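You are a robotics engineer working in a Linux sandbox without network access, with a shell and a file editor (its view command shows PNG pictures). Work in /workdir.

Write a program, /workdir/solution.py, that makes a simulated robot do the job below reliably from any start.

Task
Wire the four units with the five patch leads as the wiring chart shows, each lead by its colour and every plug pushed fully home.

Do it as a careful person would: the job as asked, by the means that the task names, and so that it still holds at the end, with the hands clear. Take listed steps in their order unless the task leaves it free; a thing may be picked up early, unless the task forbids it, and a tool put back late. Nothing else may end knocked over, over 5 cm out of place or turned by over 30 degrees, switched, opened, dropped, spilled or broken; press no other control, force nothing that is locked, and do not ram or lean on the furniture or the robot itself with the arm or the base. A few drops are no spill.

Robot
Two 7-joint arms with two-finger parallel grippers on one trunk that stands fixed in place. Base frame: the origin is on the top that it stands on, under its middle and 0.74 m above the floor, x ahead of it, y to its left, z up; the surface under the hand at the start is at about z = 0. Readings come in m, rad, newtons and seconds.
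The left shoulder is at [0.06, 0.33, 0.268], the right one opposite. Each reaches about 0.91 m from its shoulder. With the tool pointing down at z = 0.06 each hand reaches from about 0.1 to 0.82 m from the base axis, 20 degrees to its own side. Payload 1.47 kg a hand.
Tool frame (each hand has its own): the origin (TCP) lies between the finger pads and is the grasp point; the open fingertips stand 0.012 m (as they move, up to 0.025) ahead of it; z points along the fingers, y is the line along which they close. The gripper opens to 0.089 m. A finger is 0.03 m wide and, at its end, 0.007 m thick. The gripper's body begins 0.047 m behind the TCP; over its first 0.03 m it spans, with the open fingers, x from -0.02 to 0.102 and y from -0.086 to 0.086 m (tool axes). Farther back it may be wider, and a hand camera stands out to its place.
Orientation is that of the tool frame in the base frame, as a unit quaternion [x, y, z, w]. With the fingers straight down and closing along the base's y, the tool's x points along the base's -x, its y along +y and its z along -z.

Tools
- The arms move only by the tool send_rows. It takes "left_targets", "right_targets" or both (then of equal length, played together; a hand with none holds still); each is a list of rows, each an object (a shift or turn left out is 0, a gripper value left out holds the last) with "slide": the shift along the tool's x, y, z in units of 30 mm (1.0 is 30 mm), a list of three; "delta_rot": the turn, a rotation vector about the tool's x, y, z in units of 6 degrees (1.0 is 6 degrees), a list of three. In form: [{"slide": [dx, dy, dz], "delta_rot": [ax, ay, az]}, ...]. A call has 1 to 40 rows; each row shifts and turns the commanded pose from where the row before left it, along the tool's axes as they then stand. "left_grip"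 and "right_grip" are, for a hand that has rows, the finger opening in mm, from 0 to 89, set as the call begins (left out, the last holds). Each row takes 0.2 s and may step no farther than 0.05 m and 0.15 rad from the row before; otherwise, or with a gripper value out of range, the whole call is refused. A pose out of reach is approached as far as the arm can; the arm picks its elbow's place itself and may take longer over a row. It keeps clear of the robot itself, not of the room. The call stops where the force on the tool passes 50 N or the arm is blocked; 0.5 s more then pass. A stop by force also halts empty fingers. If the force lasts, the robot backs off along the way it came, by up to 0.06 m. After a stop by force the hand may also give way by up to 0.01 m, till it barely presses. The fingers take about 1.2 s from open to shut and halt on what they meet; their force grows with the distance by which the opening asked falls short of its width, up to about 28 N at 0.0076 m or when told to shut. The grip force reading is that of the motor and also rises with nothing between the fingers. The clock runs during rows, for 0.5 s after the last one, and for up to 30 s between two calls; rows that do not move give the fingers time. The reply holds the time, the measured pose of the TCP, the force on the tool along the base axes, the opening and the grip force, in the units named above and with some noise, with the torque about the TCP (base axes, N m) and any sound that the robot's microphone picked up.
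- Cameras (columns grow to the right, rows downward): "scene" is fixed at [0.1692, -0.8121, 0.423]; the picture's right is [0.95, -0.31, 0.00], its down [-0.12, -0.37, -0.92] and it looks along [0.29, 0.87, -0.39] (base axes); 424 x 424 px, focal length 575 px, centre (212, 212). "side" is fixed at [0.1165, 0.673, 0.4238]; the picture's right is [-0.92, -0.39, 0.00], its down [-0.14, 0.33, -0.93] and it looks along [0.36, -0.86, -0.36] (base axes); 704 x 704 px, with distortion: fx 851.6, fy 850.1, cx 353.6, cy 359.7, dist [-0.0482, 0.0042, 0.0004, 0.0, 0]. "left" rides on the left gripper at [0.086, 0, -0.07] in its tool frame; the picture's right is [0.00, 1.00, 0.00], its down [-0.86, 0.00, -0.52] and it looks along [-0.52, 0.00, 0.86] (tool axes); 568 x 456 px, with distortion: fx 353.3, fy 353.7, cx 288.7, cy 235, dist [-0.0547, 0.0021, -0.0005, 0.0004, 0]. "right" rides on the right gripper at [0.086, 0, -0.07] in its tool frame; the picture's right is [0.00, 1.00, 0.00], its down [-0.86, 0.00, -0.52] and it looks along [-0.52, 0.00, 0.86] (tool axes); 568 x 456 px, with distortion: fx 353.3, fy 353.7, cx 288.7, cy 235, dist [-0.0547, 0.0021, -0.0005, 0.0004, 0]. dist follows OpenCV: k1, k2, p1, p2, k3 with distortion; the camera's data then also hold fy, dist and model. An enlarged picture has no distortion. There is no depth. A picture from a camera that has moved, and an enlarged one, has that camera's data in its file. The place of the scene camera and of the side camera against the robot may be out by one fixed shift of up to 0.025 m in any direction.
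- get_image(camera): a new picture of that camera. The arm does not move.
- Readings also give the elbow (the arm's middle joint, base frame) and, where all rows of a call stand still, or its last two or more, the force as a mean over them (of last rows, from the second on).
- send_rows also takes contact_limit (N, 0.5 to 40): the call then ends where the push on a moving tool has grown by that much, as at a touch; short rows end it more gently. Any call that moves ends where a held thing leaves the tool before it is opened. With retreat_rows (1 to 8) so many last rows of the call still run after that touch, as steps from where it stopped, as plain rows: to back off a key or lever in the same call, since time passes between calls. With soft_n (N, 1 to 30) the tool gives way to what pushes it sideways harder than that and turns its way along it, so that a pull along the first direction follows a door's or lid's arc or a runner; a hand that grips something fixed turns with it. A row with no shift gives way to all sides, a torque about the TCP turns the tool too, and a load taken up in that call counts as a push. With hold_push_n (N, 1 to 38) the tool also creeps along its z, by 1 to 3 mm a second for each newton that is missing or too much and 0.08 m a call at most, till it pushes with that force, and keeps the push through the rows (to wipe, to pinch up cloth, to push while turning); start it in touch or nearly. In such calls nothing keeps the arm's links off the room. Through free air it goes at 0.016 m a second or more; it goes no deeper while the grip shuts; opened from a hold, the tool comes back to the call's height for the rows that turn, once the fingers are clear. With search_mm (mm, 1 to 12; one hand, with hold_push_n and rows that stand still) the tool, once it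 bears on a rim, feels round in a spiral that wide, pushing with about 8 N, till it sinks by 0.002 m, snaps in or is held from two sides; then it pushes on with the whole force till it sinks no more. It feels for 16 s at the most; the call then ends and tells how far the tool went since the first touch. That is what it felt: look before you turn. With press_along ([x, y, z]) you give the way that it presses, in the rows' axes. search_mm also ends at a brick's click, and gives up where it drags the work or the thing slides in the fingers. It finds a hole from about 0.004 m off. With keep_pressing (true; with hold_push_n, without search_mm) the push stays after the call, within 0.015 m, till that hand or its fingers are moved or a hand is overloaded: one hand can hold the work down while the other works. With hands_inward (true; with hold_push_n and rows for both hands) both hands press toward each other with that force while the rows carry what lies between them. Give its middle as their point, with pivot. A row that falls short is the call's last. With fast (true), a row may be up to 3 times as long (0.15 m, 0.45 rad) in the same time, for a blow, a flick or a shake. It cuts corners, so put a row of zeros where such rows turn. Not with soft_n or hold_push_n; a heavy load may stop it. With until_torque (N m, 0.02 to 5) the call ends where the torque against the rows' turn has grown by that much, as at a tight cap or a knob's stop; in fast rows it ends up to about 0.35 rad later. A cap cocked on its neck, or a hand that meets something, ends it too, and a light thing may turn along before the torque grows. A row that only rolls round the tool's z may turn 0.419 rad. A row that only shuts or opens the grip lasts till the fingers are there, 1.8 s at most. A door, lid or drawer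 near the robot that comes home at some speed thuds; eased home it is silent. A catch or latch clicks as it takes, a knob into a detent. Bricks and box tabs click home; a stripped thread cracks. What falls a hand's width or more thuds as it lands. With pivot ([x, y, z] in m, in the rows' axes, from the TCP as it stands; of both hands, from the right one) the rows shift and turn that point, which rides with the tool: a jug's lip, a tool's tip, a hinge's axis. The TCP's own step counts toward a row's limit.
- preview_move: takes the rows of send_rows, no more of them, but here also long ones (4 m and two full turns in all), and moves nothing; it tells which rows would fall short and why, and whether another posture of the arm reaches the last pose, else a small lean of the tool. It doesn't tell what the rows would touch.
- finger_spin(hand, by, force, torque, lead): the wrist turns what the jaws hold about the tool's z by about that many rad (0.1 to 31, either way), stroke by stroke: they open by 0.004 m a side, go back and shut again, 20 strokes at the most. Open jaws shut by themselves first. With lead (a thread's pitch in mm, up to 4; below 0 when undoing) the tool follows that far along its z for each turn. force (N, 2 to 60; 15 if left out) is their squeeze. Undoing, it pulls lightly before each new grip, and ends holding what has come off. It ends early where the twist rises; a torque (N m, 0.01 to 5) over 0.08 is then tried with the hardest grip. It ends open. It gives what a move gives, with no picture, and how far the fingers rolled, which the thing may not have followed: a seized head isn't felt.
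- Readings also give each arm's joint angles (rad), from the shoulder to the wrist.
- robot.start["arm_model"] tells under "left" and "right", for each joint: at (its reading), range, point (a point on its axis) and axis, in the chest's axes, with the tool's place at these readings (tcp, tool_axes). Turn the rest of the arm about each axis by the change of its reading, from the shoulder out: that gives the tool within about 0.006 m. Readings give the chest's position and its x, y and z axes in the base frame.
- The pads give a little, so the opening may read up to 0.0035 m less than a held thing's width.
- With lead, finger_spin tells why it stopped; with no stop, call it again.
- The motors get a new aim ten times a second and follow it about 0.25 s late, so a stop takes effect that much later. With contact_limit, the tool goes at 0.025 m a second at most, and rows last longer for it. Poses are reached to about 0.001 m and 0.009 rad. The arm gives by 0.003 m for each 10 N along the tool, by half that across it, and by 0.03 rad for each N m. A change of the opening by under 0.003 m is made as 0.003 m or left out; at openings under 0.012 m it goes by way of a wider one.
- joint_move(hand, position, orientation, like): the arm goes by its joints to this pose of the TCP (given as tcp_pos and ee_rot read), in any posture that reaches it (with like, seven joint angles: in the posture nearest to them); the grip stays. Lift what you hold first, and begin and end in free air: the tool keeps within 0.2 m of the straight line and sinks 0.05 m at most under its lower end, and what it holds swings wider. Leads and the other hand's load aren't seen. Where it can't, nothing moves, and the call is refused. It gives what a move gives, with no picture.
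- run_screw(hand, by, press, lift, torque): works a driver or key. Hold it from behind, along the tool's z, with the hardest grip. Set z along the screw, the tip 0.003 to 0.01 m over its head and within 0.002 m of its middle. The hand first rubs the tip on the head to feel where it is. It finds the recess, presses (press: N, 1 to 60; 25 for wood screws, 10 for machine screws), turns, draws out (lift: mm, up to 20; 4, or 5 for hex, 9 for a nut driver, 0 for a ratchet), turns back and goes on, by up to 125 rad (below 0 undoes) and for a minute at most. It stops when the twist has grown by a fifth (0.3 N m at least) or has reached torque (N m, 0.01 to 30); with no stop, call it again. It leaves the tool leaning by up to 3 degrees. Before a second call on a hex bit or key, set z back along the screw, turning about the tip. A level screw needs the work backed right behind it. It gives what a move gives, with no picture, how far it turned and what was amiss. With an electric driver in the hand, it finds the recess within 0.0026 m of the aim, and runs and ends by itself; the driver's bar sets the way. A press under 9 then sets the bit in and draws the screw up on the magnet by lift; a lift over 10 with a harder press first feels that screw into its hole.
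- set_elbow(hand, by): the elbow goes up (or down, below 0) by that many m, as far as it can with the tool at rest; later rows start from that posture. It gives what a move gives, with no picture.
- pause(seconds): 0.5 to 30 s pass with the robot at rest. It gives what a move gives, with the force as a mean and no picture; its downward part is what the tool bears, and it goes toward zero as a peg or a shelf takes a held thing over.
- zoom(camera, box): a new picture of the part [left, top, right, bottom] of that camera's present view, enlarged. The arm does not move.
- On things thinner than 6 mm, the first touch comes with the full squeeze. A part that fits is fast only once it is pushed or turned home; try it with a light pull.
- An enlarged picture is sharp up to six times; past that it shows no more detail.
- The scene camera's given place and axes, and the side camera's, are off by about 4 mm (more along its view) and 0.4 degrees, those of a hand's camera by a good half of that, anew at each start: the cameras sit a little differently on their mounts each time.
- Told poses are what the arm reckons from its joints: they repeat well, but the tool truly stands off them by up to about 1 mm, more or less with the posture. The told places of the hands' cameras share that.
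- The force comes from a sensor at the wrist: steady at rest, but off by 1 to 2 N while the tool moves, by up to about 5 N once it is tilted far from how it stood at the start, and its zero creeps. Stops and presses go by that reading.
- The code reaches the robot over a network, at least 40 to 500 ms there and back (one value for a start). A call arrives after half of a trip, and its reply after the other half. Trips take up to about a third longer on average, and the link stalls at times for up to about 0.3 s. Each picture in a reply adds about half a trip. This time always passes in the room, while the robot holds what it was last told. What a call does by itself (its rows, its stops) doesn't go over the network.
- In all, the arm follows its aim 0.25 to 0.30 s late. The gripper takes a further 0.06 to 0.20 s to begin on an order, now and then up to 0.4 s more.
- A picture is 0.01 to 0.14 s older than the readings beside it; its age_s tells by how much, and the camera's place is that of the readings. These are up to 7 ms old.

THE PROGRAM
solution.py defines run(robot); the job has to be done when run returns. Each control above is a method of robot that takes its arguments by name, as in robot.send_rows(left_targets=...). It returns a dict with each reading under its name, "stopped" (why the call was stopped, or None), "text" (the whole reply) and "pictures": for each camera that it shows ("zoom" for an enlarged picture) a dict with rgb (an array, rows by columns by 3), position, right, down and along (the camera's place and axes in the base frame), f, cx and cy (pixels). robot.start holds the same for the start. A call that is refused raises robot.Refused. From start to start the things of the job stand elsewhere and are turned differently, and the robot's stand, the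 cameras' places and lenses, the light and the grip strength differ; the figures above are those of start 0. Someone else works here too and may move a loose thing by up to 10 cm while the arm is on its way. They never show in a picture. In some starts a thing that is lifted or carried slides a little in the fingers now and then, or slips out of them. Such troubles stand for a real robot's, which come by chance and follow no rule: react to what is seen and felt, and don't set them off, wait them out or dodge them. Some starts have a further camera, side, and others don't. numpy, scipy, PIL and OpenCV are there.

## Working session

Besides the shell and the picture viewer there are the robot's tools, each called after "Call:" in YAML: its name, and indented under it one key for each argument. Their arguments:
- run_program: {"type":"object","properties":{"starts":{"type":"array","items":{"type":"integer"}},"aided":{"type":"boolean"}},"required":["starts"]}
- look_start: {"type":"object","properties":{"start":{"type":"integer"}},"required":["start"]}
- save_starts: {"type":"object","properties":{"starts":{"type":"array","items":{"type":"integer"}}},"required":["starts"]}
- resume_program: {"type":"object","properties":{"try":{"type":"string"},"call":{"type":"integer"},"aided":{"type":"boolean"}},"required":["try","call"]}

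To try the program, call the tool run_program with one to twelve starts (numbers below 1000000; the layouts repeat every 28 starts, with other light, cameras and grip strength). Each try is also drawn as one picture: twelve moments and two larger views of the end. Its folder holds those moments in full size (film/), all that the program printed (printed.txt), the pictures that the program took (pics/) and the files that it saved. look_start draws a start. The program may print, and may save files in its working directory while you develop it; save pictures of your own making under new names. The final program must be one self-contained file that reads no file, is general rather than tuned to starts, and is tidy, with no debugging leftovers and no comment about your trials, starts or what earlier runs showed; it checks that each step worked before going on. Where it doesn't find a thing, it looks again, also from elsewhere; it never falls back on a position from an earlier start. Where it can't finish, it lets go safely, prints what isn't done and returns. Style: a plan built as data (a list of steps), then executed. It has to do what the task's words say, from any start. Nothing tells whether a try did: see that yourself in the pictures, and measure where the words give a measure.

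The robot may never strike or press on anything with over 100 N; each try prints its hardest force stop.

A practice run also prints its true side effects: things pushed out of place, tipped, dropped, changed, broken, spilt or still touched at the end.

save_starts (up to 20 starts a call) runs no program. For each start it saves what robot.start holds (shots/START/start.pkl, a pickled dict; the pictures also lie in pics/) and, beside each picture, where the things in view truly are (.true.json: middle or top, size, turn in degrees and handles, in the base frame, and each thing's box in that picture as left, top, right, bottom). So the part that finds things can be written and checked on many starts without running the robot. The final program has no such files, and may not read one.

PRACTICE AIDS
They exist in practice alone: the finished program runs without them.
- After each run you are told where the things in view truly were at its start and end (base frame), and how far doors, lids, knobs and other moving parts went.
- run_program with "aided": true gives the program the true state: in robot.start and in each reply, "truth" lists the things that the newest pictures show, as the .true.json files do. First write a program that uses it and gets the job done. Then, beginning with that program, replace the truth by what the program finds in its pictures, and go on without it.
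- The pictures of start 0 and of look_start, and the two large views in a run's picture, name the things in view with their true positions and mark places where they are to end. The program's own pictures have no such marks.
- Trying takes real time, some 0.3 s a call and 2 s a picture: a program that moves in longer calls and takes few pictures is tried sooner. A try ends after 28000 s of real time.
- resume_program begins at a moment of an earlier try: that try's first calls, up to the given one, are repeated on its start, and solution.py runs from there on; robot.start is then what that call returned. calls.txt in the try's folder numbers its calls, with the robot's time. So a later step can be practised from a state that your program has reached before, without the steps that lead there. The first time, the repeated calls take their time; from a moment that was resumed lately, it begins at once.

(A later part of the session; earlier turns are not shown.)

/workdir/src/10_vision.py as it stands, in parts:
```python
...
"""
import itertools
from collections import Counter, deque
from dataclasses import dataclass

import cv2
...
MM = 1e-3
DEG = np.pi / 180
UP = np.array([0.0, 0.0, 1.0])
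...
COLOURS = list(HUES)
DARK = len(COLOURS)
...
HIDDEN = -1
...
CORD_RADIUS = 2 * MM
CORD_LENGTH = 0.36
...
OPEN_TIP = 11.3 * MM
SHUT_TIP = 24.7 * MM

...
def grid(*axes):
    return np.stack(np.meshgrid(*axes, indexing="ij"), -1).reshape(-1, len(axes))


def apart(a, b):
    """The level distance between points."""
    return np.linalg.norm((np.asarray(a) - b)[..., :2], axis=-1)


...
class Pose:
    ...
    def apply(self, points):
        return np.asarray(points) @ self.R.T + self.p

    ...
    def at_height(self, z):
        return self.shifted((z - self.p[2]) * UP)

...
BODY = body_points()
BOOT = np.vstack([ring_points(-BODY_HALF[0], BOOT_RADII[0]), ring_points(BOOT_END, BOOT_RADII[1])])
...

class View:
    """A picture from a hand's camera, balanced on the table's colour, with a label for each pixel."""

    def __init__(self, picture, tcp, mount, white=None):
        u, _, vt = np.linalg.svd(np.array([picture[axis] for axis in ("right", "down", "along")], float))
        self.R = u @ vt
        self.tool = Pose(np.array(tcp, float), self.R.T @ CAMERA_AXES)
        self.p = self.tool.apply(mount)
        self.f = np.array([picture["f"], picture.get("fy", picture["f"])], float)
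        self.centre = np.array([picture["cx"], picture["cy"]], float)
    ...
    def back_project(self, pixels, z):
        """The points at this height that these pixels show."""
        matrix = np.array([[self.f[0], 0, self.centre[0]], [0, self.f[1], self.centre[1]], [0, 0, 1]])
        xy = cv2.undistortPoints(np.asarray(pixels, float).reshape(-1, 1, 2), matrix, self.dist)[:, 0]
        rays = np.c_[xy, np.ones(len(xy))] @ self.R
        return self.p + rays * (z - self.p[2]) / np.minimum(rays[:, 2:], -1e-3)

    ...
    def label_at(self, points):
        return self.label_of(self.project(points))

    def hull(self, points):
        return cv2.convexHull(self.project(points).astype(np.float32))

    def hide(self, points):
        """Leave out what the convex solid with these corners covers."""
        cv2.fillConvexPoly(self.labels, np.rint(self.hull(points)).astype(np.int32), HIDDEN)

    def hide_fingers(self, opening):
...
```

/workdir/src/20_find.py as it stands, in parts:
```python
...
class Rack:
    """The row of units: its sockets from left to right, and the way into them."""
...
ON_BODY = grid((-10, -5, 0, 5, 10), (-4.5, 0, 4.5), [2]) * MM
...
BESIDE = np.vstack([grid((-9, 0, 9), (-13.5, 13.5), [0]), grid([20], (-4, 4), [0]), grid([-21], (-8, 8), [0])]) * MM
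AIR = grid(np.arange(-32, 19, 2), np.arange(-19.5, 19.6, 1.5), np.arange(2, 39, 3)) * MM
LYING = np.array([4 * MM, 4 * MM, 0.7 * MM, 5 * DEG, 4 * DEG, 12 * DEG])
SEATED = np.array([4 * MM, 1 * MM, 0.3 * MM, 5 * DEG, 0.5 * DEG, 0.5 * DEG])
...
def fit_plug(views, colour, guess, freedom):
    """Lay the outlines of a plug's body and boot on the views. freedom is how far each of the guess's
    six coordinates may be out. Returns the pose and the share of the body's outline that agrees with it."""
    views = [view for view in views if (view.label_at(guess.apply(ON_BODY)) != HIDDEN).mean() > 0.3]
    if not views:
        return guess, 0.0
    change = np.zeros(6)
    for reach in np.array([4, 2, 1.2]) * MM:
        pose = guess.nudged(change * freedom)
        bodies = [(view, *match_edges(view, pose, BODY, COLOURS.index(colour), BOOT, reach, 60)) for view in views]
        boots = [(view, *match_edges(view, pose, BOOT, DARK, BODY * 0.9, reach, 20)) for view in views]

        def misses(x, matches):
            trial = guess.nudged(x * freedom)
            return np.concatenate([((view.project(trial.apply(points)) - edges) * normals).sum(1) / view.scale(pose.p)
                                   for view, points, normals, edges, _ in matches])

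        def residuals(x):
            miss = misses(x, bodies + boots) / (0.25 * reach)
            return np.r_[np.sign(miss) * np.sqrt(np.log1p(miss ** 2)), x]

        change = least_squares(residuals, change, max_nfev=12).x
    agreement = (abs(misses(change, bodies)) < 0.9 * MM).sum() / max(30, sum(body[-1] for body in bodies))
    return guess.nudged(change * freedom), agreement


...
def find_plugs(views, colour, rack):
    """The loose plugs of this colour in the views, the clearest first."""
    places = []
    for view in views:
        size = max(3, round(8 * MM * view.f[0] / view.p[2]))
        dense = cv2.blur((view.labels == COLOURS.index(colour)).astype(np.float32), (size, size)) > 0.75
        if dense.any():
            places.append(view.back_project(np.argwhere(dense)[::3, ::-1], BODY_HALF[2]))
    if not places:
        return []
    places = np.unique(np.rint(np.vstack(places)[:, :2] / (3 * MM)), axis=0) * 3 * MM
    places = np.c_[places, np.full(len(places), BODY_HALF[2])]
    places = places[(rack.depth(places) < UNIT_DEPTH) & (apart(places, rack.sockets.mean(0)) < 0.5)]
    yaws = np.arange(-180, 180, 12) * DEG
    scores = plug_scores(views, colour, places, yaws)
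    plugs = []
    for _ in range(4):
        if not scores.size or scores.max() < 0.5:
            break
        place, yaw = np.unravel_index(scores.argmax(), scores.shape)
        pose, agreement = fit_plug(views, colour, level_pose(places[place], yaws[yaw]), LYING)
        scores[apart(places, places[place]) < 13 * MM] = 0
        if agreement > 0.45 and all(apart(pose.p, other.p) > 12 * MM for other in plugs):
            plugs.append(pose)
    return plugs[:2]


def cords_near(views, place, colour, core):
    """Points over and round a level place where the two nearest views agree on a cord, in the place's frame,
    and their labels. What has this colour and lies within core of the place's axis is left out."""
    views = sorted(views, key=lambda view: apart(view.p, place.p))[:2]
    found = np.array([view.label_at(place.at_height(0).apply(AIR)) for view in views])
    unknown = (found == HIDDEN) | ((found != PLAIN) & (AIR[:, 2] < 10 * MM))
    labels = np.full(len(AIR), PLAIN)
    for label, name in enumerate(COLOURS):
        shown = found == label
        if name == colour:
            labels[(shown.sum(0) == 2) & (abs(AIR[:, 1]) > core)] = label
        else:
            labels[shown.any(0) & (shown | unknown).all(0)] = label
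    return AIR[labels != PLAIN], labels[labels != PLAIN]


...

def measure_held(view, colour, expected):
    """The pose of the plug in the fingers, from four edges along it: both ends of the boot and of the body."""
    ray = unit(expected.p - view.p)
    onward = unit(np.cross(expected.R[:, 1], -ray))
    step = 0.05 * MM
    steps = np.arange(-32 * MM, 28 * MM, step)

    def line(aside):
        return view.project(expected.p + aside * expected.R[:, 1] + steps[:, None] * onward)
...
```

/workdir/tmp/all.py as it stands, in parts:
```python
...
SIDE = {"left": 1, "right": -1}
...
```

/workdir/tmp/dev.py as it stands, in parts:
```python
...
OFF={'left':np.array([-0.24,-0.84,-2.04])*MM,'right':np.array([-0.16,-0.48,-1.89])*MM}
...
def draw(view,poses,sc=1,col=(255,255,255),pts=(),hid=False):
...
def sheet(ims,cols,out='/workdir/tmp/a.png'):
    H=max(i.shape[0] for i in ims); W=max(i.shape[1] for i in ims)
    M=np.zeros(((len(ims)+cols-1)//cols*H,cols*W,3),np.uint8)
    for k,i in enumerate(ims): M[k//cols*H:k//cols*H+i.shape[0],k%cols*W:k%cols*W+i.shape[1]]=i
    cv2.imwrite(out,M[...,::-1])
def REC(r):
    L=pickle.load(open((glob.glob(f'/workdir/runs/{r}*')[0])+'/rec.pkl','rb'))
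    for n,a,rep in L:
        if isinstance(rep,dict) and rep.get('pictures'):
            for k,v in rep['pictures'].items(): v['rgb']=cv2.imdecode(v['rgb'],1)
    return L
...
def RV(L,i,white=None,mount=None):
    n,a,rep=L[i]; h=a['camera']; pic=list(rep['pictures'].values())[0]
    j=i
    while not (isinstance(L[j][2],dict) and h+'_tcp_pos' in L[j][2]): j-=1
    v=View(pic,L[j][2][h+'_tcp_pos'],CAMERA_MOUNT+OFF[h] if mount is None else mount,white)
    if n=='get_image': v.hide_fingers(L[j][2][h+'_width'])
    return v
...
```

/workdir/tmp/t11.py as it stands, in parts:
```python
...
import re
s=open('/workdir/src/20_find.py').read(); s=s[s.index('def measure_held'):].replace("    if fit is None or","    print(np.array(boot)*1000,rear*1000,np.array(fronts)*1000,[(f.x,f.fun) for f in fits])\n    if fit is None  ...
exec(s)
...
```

View /workdir/tmp/a.png

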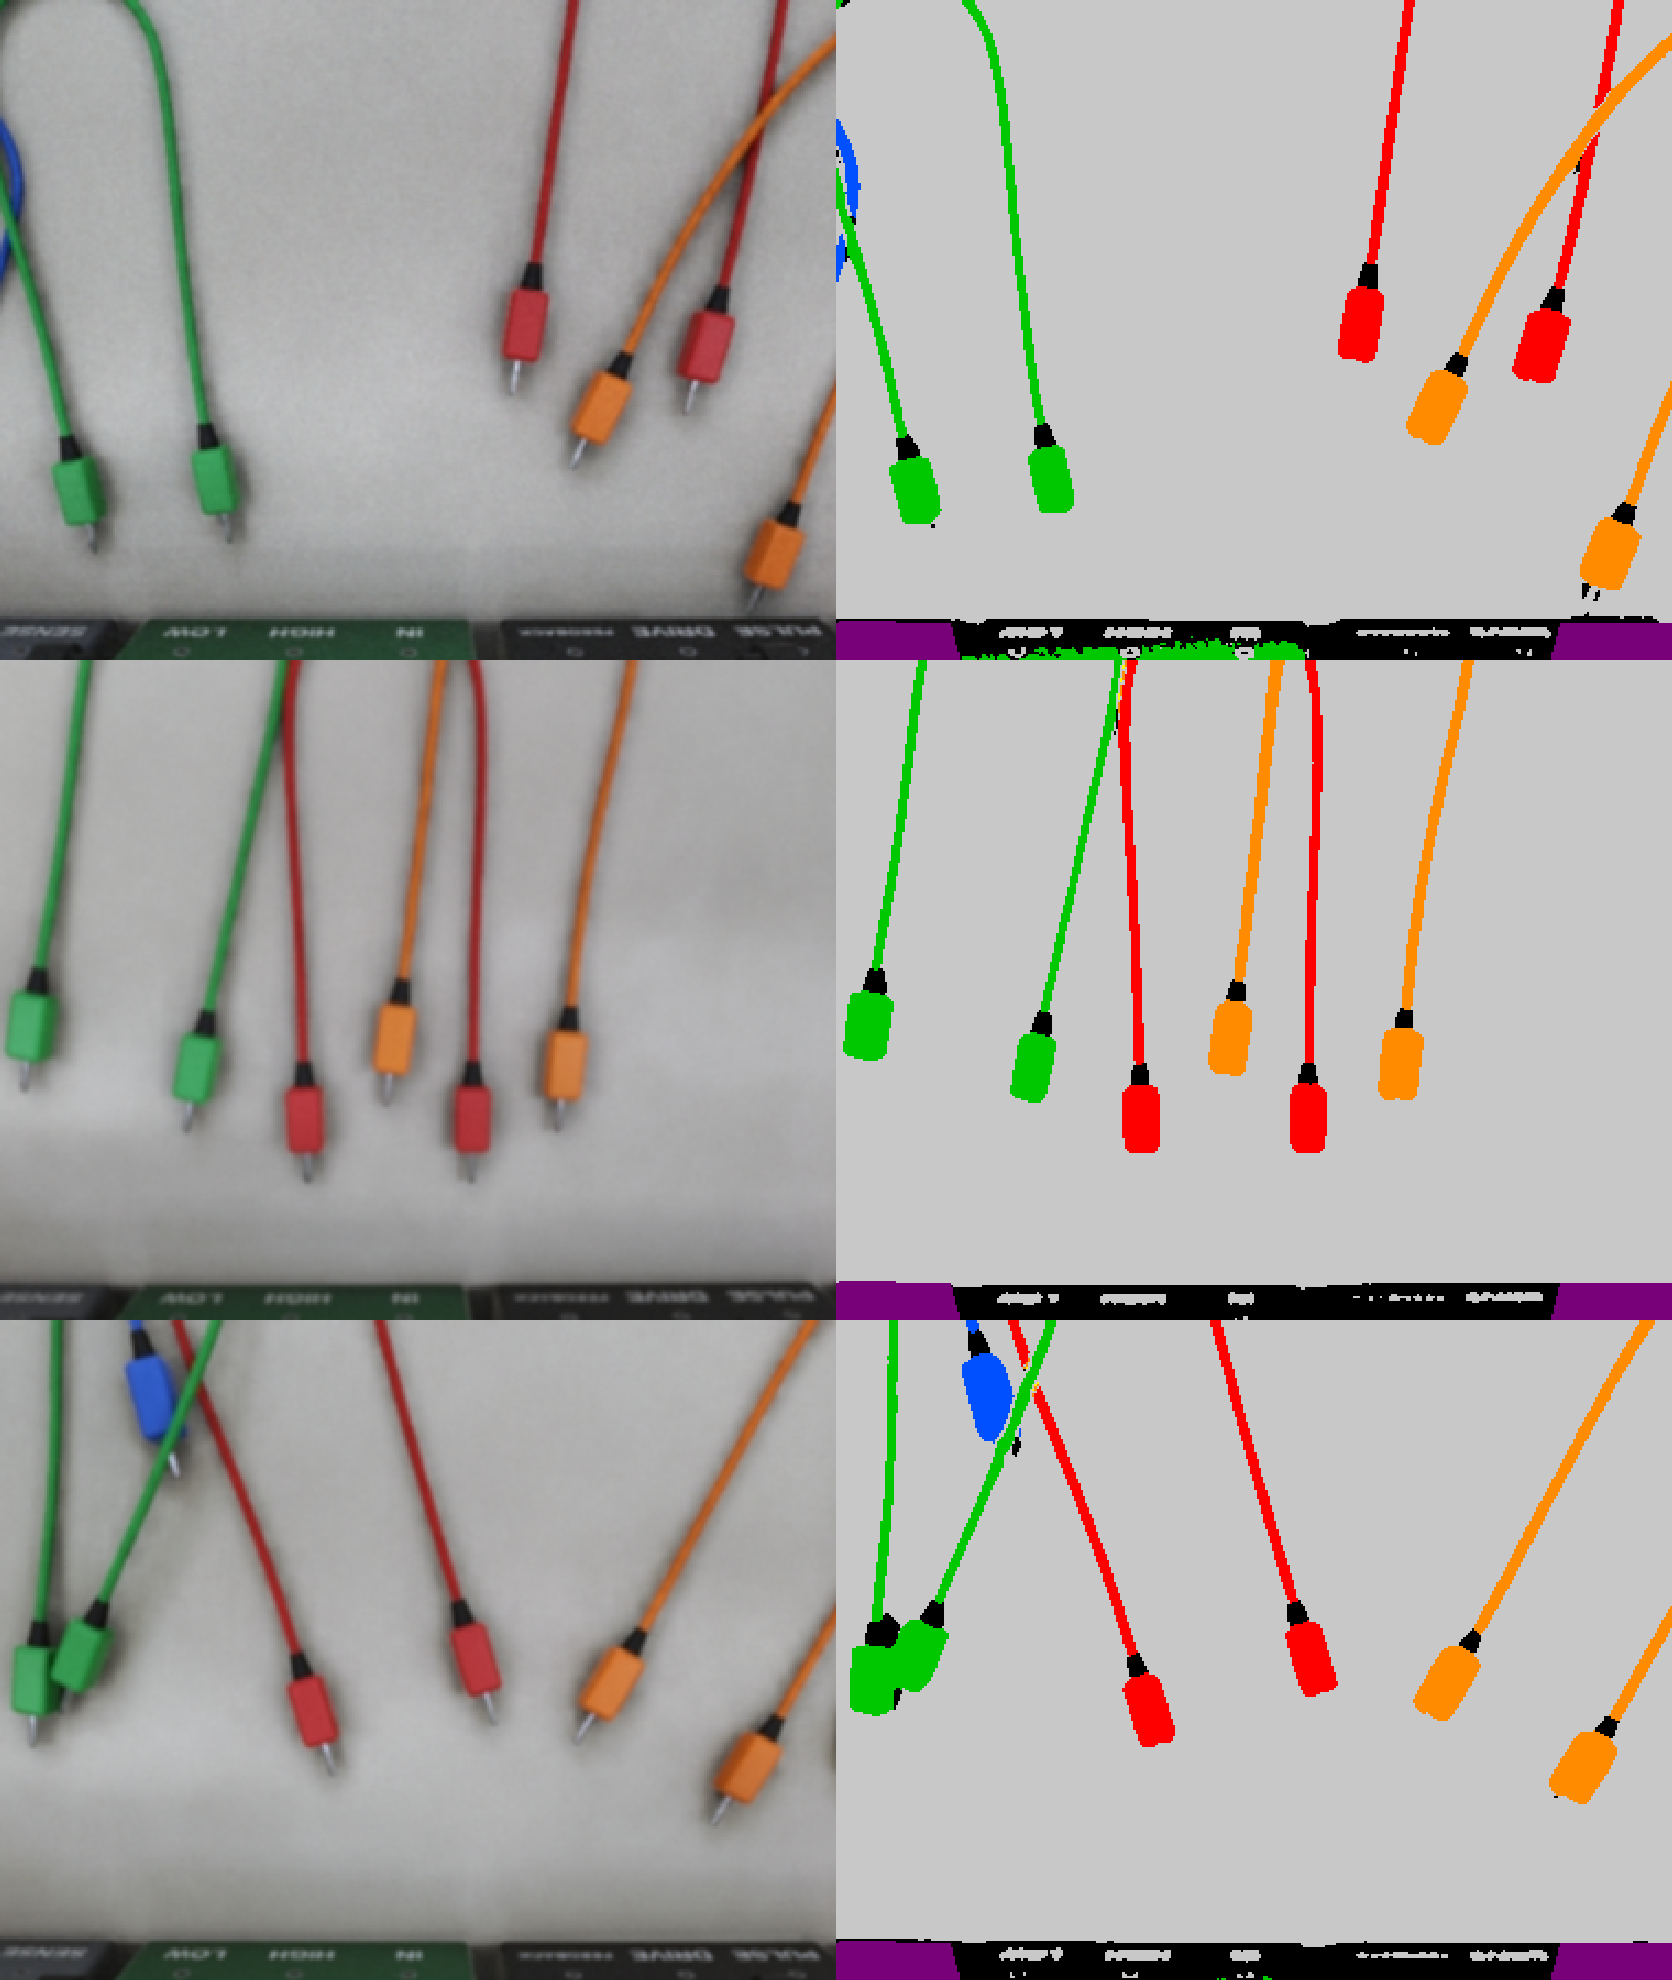

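```bash
cd /workdir; cp -r src tmp/src_v1; python3 - <<'E'
import re
p='src/10_vision.py'; s=open(p).read()
s=s.replace("import itertools\nfrom collections import Counter, deque\nfrom dataclasses import dataclass\n","import copy\nimport itertools\nfrom collections import Counter, deque\nfrom dataclasses import dataclass, field\n")
s=s.replace("SHUT_TIP = 24.7 * MM","SHUT_TIP = 25.2 * MM")
s=s.replace('''class View:
''','''def disc(radius):
    return cv2.getStructuringElement(cv2.MORPH_ELLIPSE, (2 * radius + 1,) * 2)


class View:
''')
s=s.replace('''    def hull(self, points):
''','''    def mask(self, colour):
        """The pixels of this colour, without the thin fringes where two other colours meet."""
        return cv2.morphologyEx((self.labels == COLOURS.index(colour)).astype(np.uint8), cv2.MORPH_OPEN, disc(1))

    def without(self, pixels):
        view = copy.copy(self)
        view.labels = np.where(pixels, HIDDEN, self.labels).astype(np.int8)
        return view

    def only(self, colour):
        """This view without what the other leads cover."""
        others = cv2.dilate(sum(self.mask(other) for other in COLOURS if other != colour), disc(1))
        return self.without((others > 0) & (self.labels != COLOURS.index(colour)))

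    def hull(self, points):
''')
s=s.replace('''    def hide(self, points):
        """Leave out what the convex solid with these corners covers."""
        cv2.fillConvexPoly(self.labels, np.rint(self.hull(points)).astype(np.int32), HIDDEN)
''','''    def covered(self, points):
        """The pixels that the convex solid with these corners covers."""
        corners = np.rint(self.hull(points)).astype(np.int32)
        return cv2.fillConvexPoly(np.zeros(self.labels.shape, np.uint8), corners, 1) > 0

    def hide(self, points):
        self.labels[self.covered(points)] = HIDDEN
''')
open(p,'w').write(s)

p='src/20_find.py'; s=open(p).read()
s=s.replace("AIR = grid(np.arange(-32, 19, 2), np.arange(-19.5, 19.6, 1.5), np.arange(2, 39, 3)) * MM\n",
"AROUND = grid(np.arange(-76, 61, 2), np.arange(-50, 51, 2), [0]) * MM\nHEIGHTS = np.arange(-10, 51, 2.5) * MM\n")
a=s.index("def cords_near"); b=s.index("def measure_held")
s=s[:a]+'''def cords_near(views, place, plugs):
    """Points of the cords round a level place, in its frame, and their labels: at each spot, the middle of the
    heights at which the views agree on a cord. plugs lists the colours and poses of what is no cord."""
    points = place.at_height(0).apply(AROUND)[:, None] + HEIGHTS[:, None] * UP
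    found = []
    for view in sorted(views, key=lambda view: np.linalg.norm(view.p - place.p))[:3]:
        for colour, plug in plugs:
            solid = view.covered(plug.apply(np.vstack([BODY, BOOT]) * [1.1, 1.25, 1.25]))
            view = view.without(solid & np.isin(view.labels, (COLOURS.index(colour), DARK)))
        found.append(view.label_at(points))
    found = np.array(found)
    cords, labels = [], []
    for label in range(DARK):
        agreed = ((found == label).sum(0) >= 2) & (found < DARK).all(0)
        spots = agreed.sum(1) >= 2
        heights = agreed[spots] @ HEIGHTS / agreed[spots].sum(1)
        cords.append(AROUND[spots] + (np.maximum(heights, CORD_RADIUS) - place.p[2])[:, None] * UP)
        labels += [label] * spots.sum()
    return np.vstack(cords), np.array(labels, int)


def lies_over(view, upper, lower):
    """Whether the view shows the cord of the one colour cutting across that of the other."""
    pieces = view.mask(lower)
    pieces |= cv2.dilate(pieces, disc(7)) & (view.labels == DARK) & ~cv2.dilate(view.mask(upper), disc(3))
    count, index = cv2.connectedComponents(pieces)
    sizes = np.bincount(index[view.mask(lower) > 0], minlength=count)
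    long = np.isin(index, np.flatnonzero(sizes > 30))
    bridges = cv2.dilate(view.mask(upper), disc(4)) & cv2.dilate(long.astype(np.uint8), disc(14))
    return len(np.unique(cv2.connectedComponents(long | bridges)[1][long])) < len(np.unique(index[long]))


def enclosed(views, place, colour):
    """Whether the cord of this colour passes both to the left and to the right of that place."""
    line = grid([0], np.arange(0, 0.2, MM), [0])
    return all(any((view.label_at(place + side * line) == COLOURS.index(colour)).sum() > 2 for view in views)
               for side in (-1, 1))


def rearmost_bend(view, colour, near):
    """The point of this cord that lies farthest back on the table; or None."""
    _, index, boxes, _ = cv2.connectedComponentsWithStats(view.mask(colour))
    long = np.flatnonzero(boxes[1:, 2:4].max(1) > 40) + 1
    if not long.size:
        return None
    points = view.back_project(np.argwhere(np.isin(index, long))[:, ::-1], CORD_RADIUS)
    points = points[apart(points, near) < 0.8 * CORD_LENGTH]
    return np.median(points[points[:, 0] < points[:, 0].min() + 2 * MM], axis=0) if len(points) else None


'''+s[b:]
s=s.replace('''    views = [view for view in views if (view.label_at(guess.apply(ON_BODY)) != HIDDEN).mean() > 0.3]
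''','''    views = [view for view in views if (view.label_at(guess.apply(ON_BODY)) != HIDDEN).mean() > 0.3]
''')
s=s.replace('''    places = []
    for view in views:
        size = max(3, round(8 * MM * view.f[0] / view.p[2]))
        dense = cv2.blur((view.labels == COLOURS.index(colour)).astype(np.float32), (size, size)) > 0.75
''','''    views = [view.only(colour) for view in views]
    places = []
    for view in views:
        size = max(3, round(8 * MM * view.f[0] / view.p[2]))
        own, seen = (cv2.blur(pixels.astype(np.float32), (size, size))
                     for pixels in (view.labels == COLOURS.index(colour), view.labels != HIDDEN))
        dense = own > np.maximum(0.75 * seen, 0.3)
''')
open(p,'w').write(s)
E
cat > tmp/t17.py <<'E'
exec(open('/workdir/tmp/dev.py').read())
def mk(L):
    import re
    txt=open(glob.glob(f'/workdir/runs/{L}*')[0]+'/printed.txt').read()
    m=re.search(r'rack \[(.*?)\] \[(.*?)\]',txt); xs=np.array(m[1].split(),float)*MM; ys=np.array(m[2].split(),float)*MM
    return Rack(np.c_[np.interp(-ys,-ys[[0,-1]],xs),ys,np.full(10,0.036)],0.0)
if __name__=='__main__':
  for r,sets in (('012_start12',[(28,30,33),(115,117),(120,122,125),(200,202),(213,215)]),('012_start17',[(28,30,33)]),('012_start3',[(28,30,33)]),('010_start0',[(28,30,33)])):
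    L=REC(r); rack=mk(r)
    for idx in sets:
        idx=[min((k for k,e in enumerate(L) if e[0]=='get_image'),key=lambda k:abs(k-i)) for i in idx]
        vs=[RV(L,i) for i in idx]
        for v in vs: v.hide(rack.solid())
        t=time.time()
        print(r,idx,'over',[(a,b,sum(lies_over(v,a,b) for v in vs)) for a,b in itertools.permutations(COLOURS,2) if any(lies_over(v,a,b) for v in vs)],round(time.time()-t,1))
        print('   ',' '.join(c+':'+','.join(f'({p.p[0]*1000:.0f} {p.p[1]*1000:.0f} {p.p[2]*1000:.1f} {p.yaw/DEG:.0f})' for p in find_plugs(vs,c,rack)) for c in COLOURS))
    del L
E
python3 tmp/t17.py
```

```text
012_start12 [28, 30, 33] over [('orange', 'red', 2), ('green', 'blue', 2)] 0.4
    red:(346 69 10.5 -12),(339 0 9.6 -8) orange:(428 106 11.8 -16),(369 31 9.6 -23) yellow:(436 225 6.5 -25),(406 167 12.2 -25) green:(402 -176 7.7 9),(397 -120 7.8 9) blue:(434 -260 7.5 -25),(405 -320 6.9 -27)
012_start12 [115, 117] over [('red', 'orange', 2), ('red', 'blue', 1), ('orange', 'red', 2), ('green', 'red', 2), ('green', 'orange', 1)] 0.3
    red:(504 239 6.9 42) orange:(372 81 9.6 37),(390 51 8.7 32) yellow:(408 169 7.4 -25),(436 229 7.8 -29) green: blue:
012_start12 [120, 122, 125] over [('red', 'orange', 2), ('red', 'green', 1), ('red', 'blue', 2), ('orange', 'red', 1), ('orange', 'green', 1), ('green', 'red', 1), ('green', 'orange', 1)] 0.5
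    red: orange:(372 80 11.4 37),(390 51 10.5 33) yellow:(436 225 6.7 -25),(406 167 11.8 -25) green: blue:
012_start12 [200, 202] over [('red', 'orange', 2), ('red', 'blue', 1), ('orange', 'red', 1), ('green', 'red', 1), ('green', 'orange', 1)] 0.3
    red:(358 18 7.1 38) orange:(373 81 7.6 37),(392 53 7.0 32) yellow:(408 170 7.3 -29) green: blue:
012_start12 [213, 215] over [('red', 'orange', 2), ('red', 'blue', 1), ('orange', 'red', 2), ('green', 'red', 2), ('green', 'orange', 1)] 0.3
    red:(505 243 7.0 44) orange:(372 81 9.0 37),(391 51 8.0 33) yellow:(407 169 7.6 -25),(436 230 7.4 -27) green: blue:
012_start17 [28, 30, 33] over [] 0.5
    red:(389 -20 7.4 1),(389 -86 6.4 -1) orange:(368 16 7.1 -3),(358 -50 6.4 -8) yellow:(434 244 6.7 -35),(470 299 6.9 -33) green:(369 -128 6.1 -16),(352 -191 6.7 -15) blue:(432 -374 6.8 32),(397 -318 6.6 32)
012_start3 [28, 30, 33] over [('yellow', 'orange', 2), ('green', 'red', 1)] 0.5
    red:(363 -81 7.9 16),(343 -19 9.6 17) orange:(352 33 10.9 -29),(384 89 11.2 -27) yellow:(371 202 10.7 1),(372 136 11.6 2) green:(351 -188 7.5 -10),(342 -169 9.8 -31) blue:(259 -224 7.1 -2),(253 -133 8.2 12)Traceback (most recent call last):
  File "/workdir/tmp/t17.py", line 9, in <module>
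    L=REC(r); rack=mk(r)
                   ~~^^^
  File "/workdir/tmp/t17.py", line 5, in mk
    m=re.search(r'rack \[(.*?)\] \[(.*?)\]',txt); xs=np.array(m[1].split(),float)*MM; ys=np.array(m[2].split(),float)*MM
                                                              ~^^^
TypeError: 'NoneType' object is not subscriptable
```

```bash
cd /workdir; cat >> tmp/dev.py <<'E'
import re
def TXT(r): return open(glob.glob(f'/workdir/runs/{r}*')[0]+'/printed.txt').read()
def OPEN(r):
    """rec, rack; sets the mounts of that run"""
    txt=TXT(r)
    for h in SIDE: OFF[h]=np.array(re.search(h+r"': array\(\[(.*?)\]",txt)[1].split(','),float)*MM
    m=re.search(r'rack \[(.*?)\] \[(.*?)\]',txt); xs=np.array(m[1].split(),float)*MM; ys=np.array(m[2].split(),float)*MM
    return REC(r),Rack(np.c_[np.interp(-ys,-ys[[0,-1]],xs),ys,np.full(10,0.036)],0.0)
def VS(L,rack,idx):
    idx=[min((k for k,e in enumerate(L) if e[0]=='get_image'),key=lambda k:abs(k-i)) for i in idx]
    vs=[RV(L,i) for i in idx]
    for v in vs: v.hide(rack.solid())
    return vs
def fmt(ps): return ','.join(f'({p.p[0]*1000:.0f} {p.p[1]*1000:.0f} {p.p[2]*1000:.1f} {p.yaw/DEG:.0f})' for p in ps)
E
cat > tmp/t17.py <<'E'
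exec(open('/workdir/tmp/dev.py').read())
ims=[]
for r,sets in (('012_start12',[(28,30,33),(115,117),(120,122,125),(200,202),(213,215)]),('012_start17',[(28,30,33)]),('012_start3',[(28,30,33)])):
    L,rack=OPEN(r)
    for idx in sets:
        vs=VS(L,rack,idx); F={c:find_plugs(vs,c,rack) for c in COLOURS}
        print(r,idx,' '.join(c+':'+fmt(F[c]) for c in COLOURS))
        if idx[0] in (115,213): ims+=[draw(v,sum(F.values(),[]),hid=True,sc=1.4)[::-1,::-1] for v in vs]
sheet(ims,2)
E
python3 tmp/t17.py
```

```text
012_start12 (28, 30, 33) red:(339 1 7.8 -8),(346 70 7.8 -12) orange:(430 107 8.1 -15),(370 31 7.6 -23) yellow:(407 169 8.1 -25),(436 228 6.7 -25) green:(403 -175 5.5 9),(398 -120 6.1 7) blue:(435 -260 5.2 -25),(405 -319 6.8 -27)
012_start12 (115, 117) red:(358 17 7.0 35) orange:(373 81 7.3 37),(391 52 6.6 32) yellow:(408 169 7.3 -26),(436 228 7.1 -29) green: blue:
012_start12 (120, 122, 125) red:(530 205 7.0 180) orange:(373 82 7.4 37),(391 52 7.2 33) yellow:(407 169 7.8 -25),(436 228 6.7 -25) green: blue:
012_start12 (200, 202) red: orange:(373 81 7.2 37),(391 52 6.8 33) yellow:(408 169 6.8 -28) green: blue:
012_start12 (213, 215) red: orange:(373 81 6.8 37),(392 52 6.1 33) yellow:(408 169 7.4 -26),(436 229 6.6 -25) green:(354 17 7.9 31) blue:
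012_start17 (28, 30, 33) red:(387 -18 6.2 -0),(388 -84 5.0 -1) orange:(356 -48 5.1 -8),(366 18 6.1 -4) yellow:(467 301 6.9 -35),(431 246 6.7 -36) green:(351 -189 5.2 -14),(367 -126 4.6 -16) blue:(430 -371 6.9 31),(396 -315 6.6 32)
012_start3 (28, 30, 33) red:(363 -80 5.5 16),(343 -18 4.5 18) orange:(353 34 4.5 -29),(385 91 4.9 -27) yellow:(372 205 5.7 0),(373 138 5.9 2) green:(350 -188 5.0 -10),(341 -169 7.4 -31) blue:(259 -223 4.7 -2),(253 -133 5.8 12)
```

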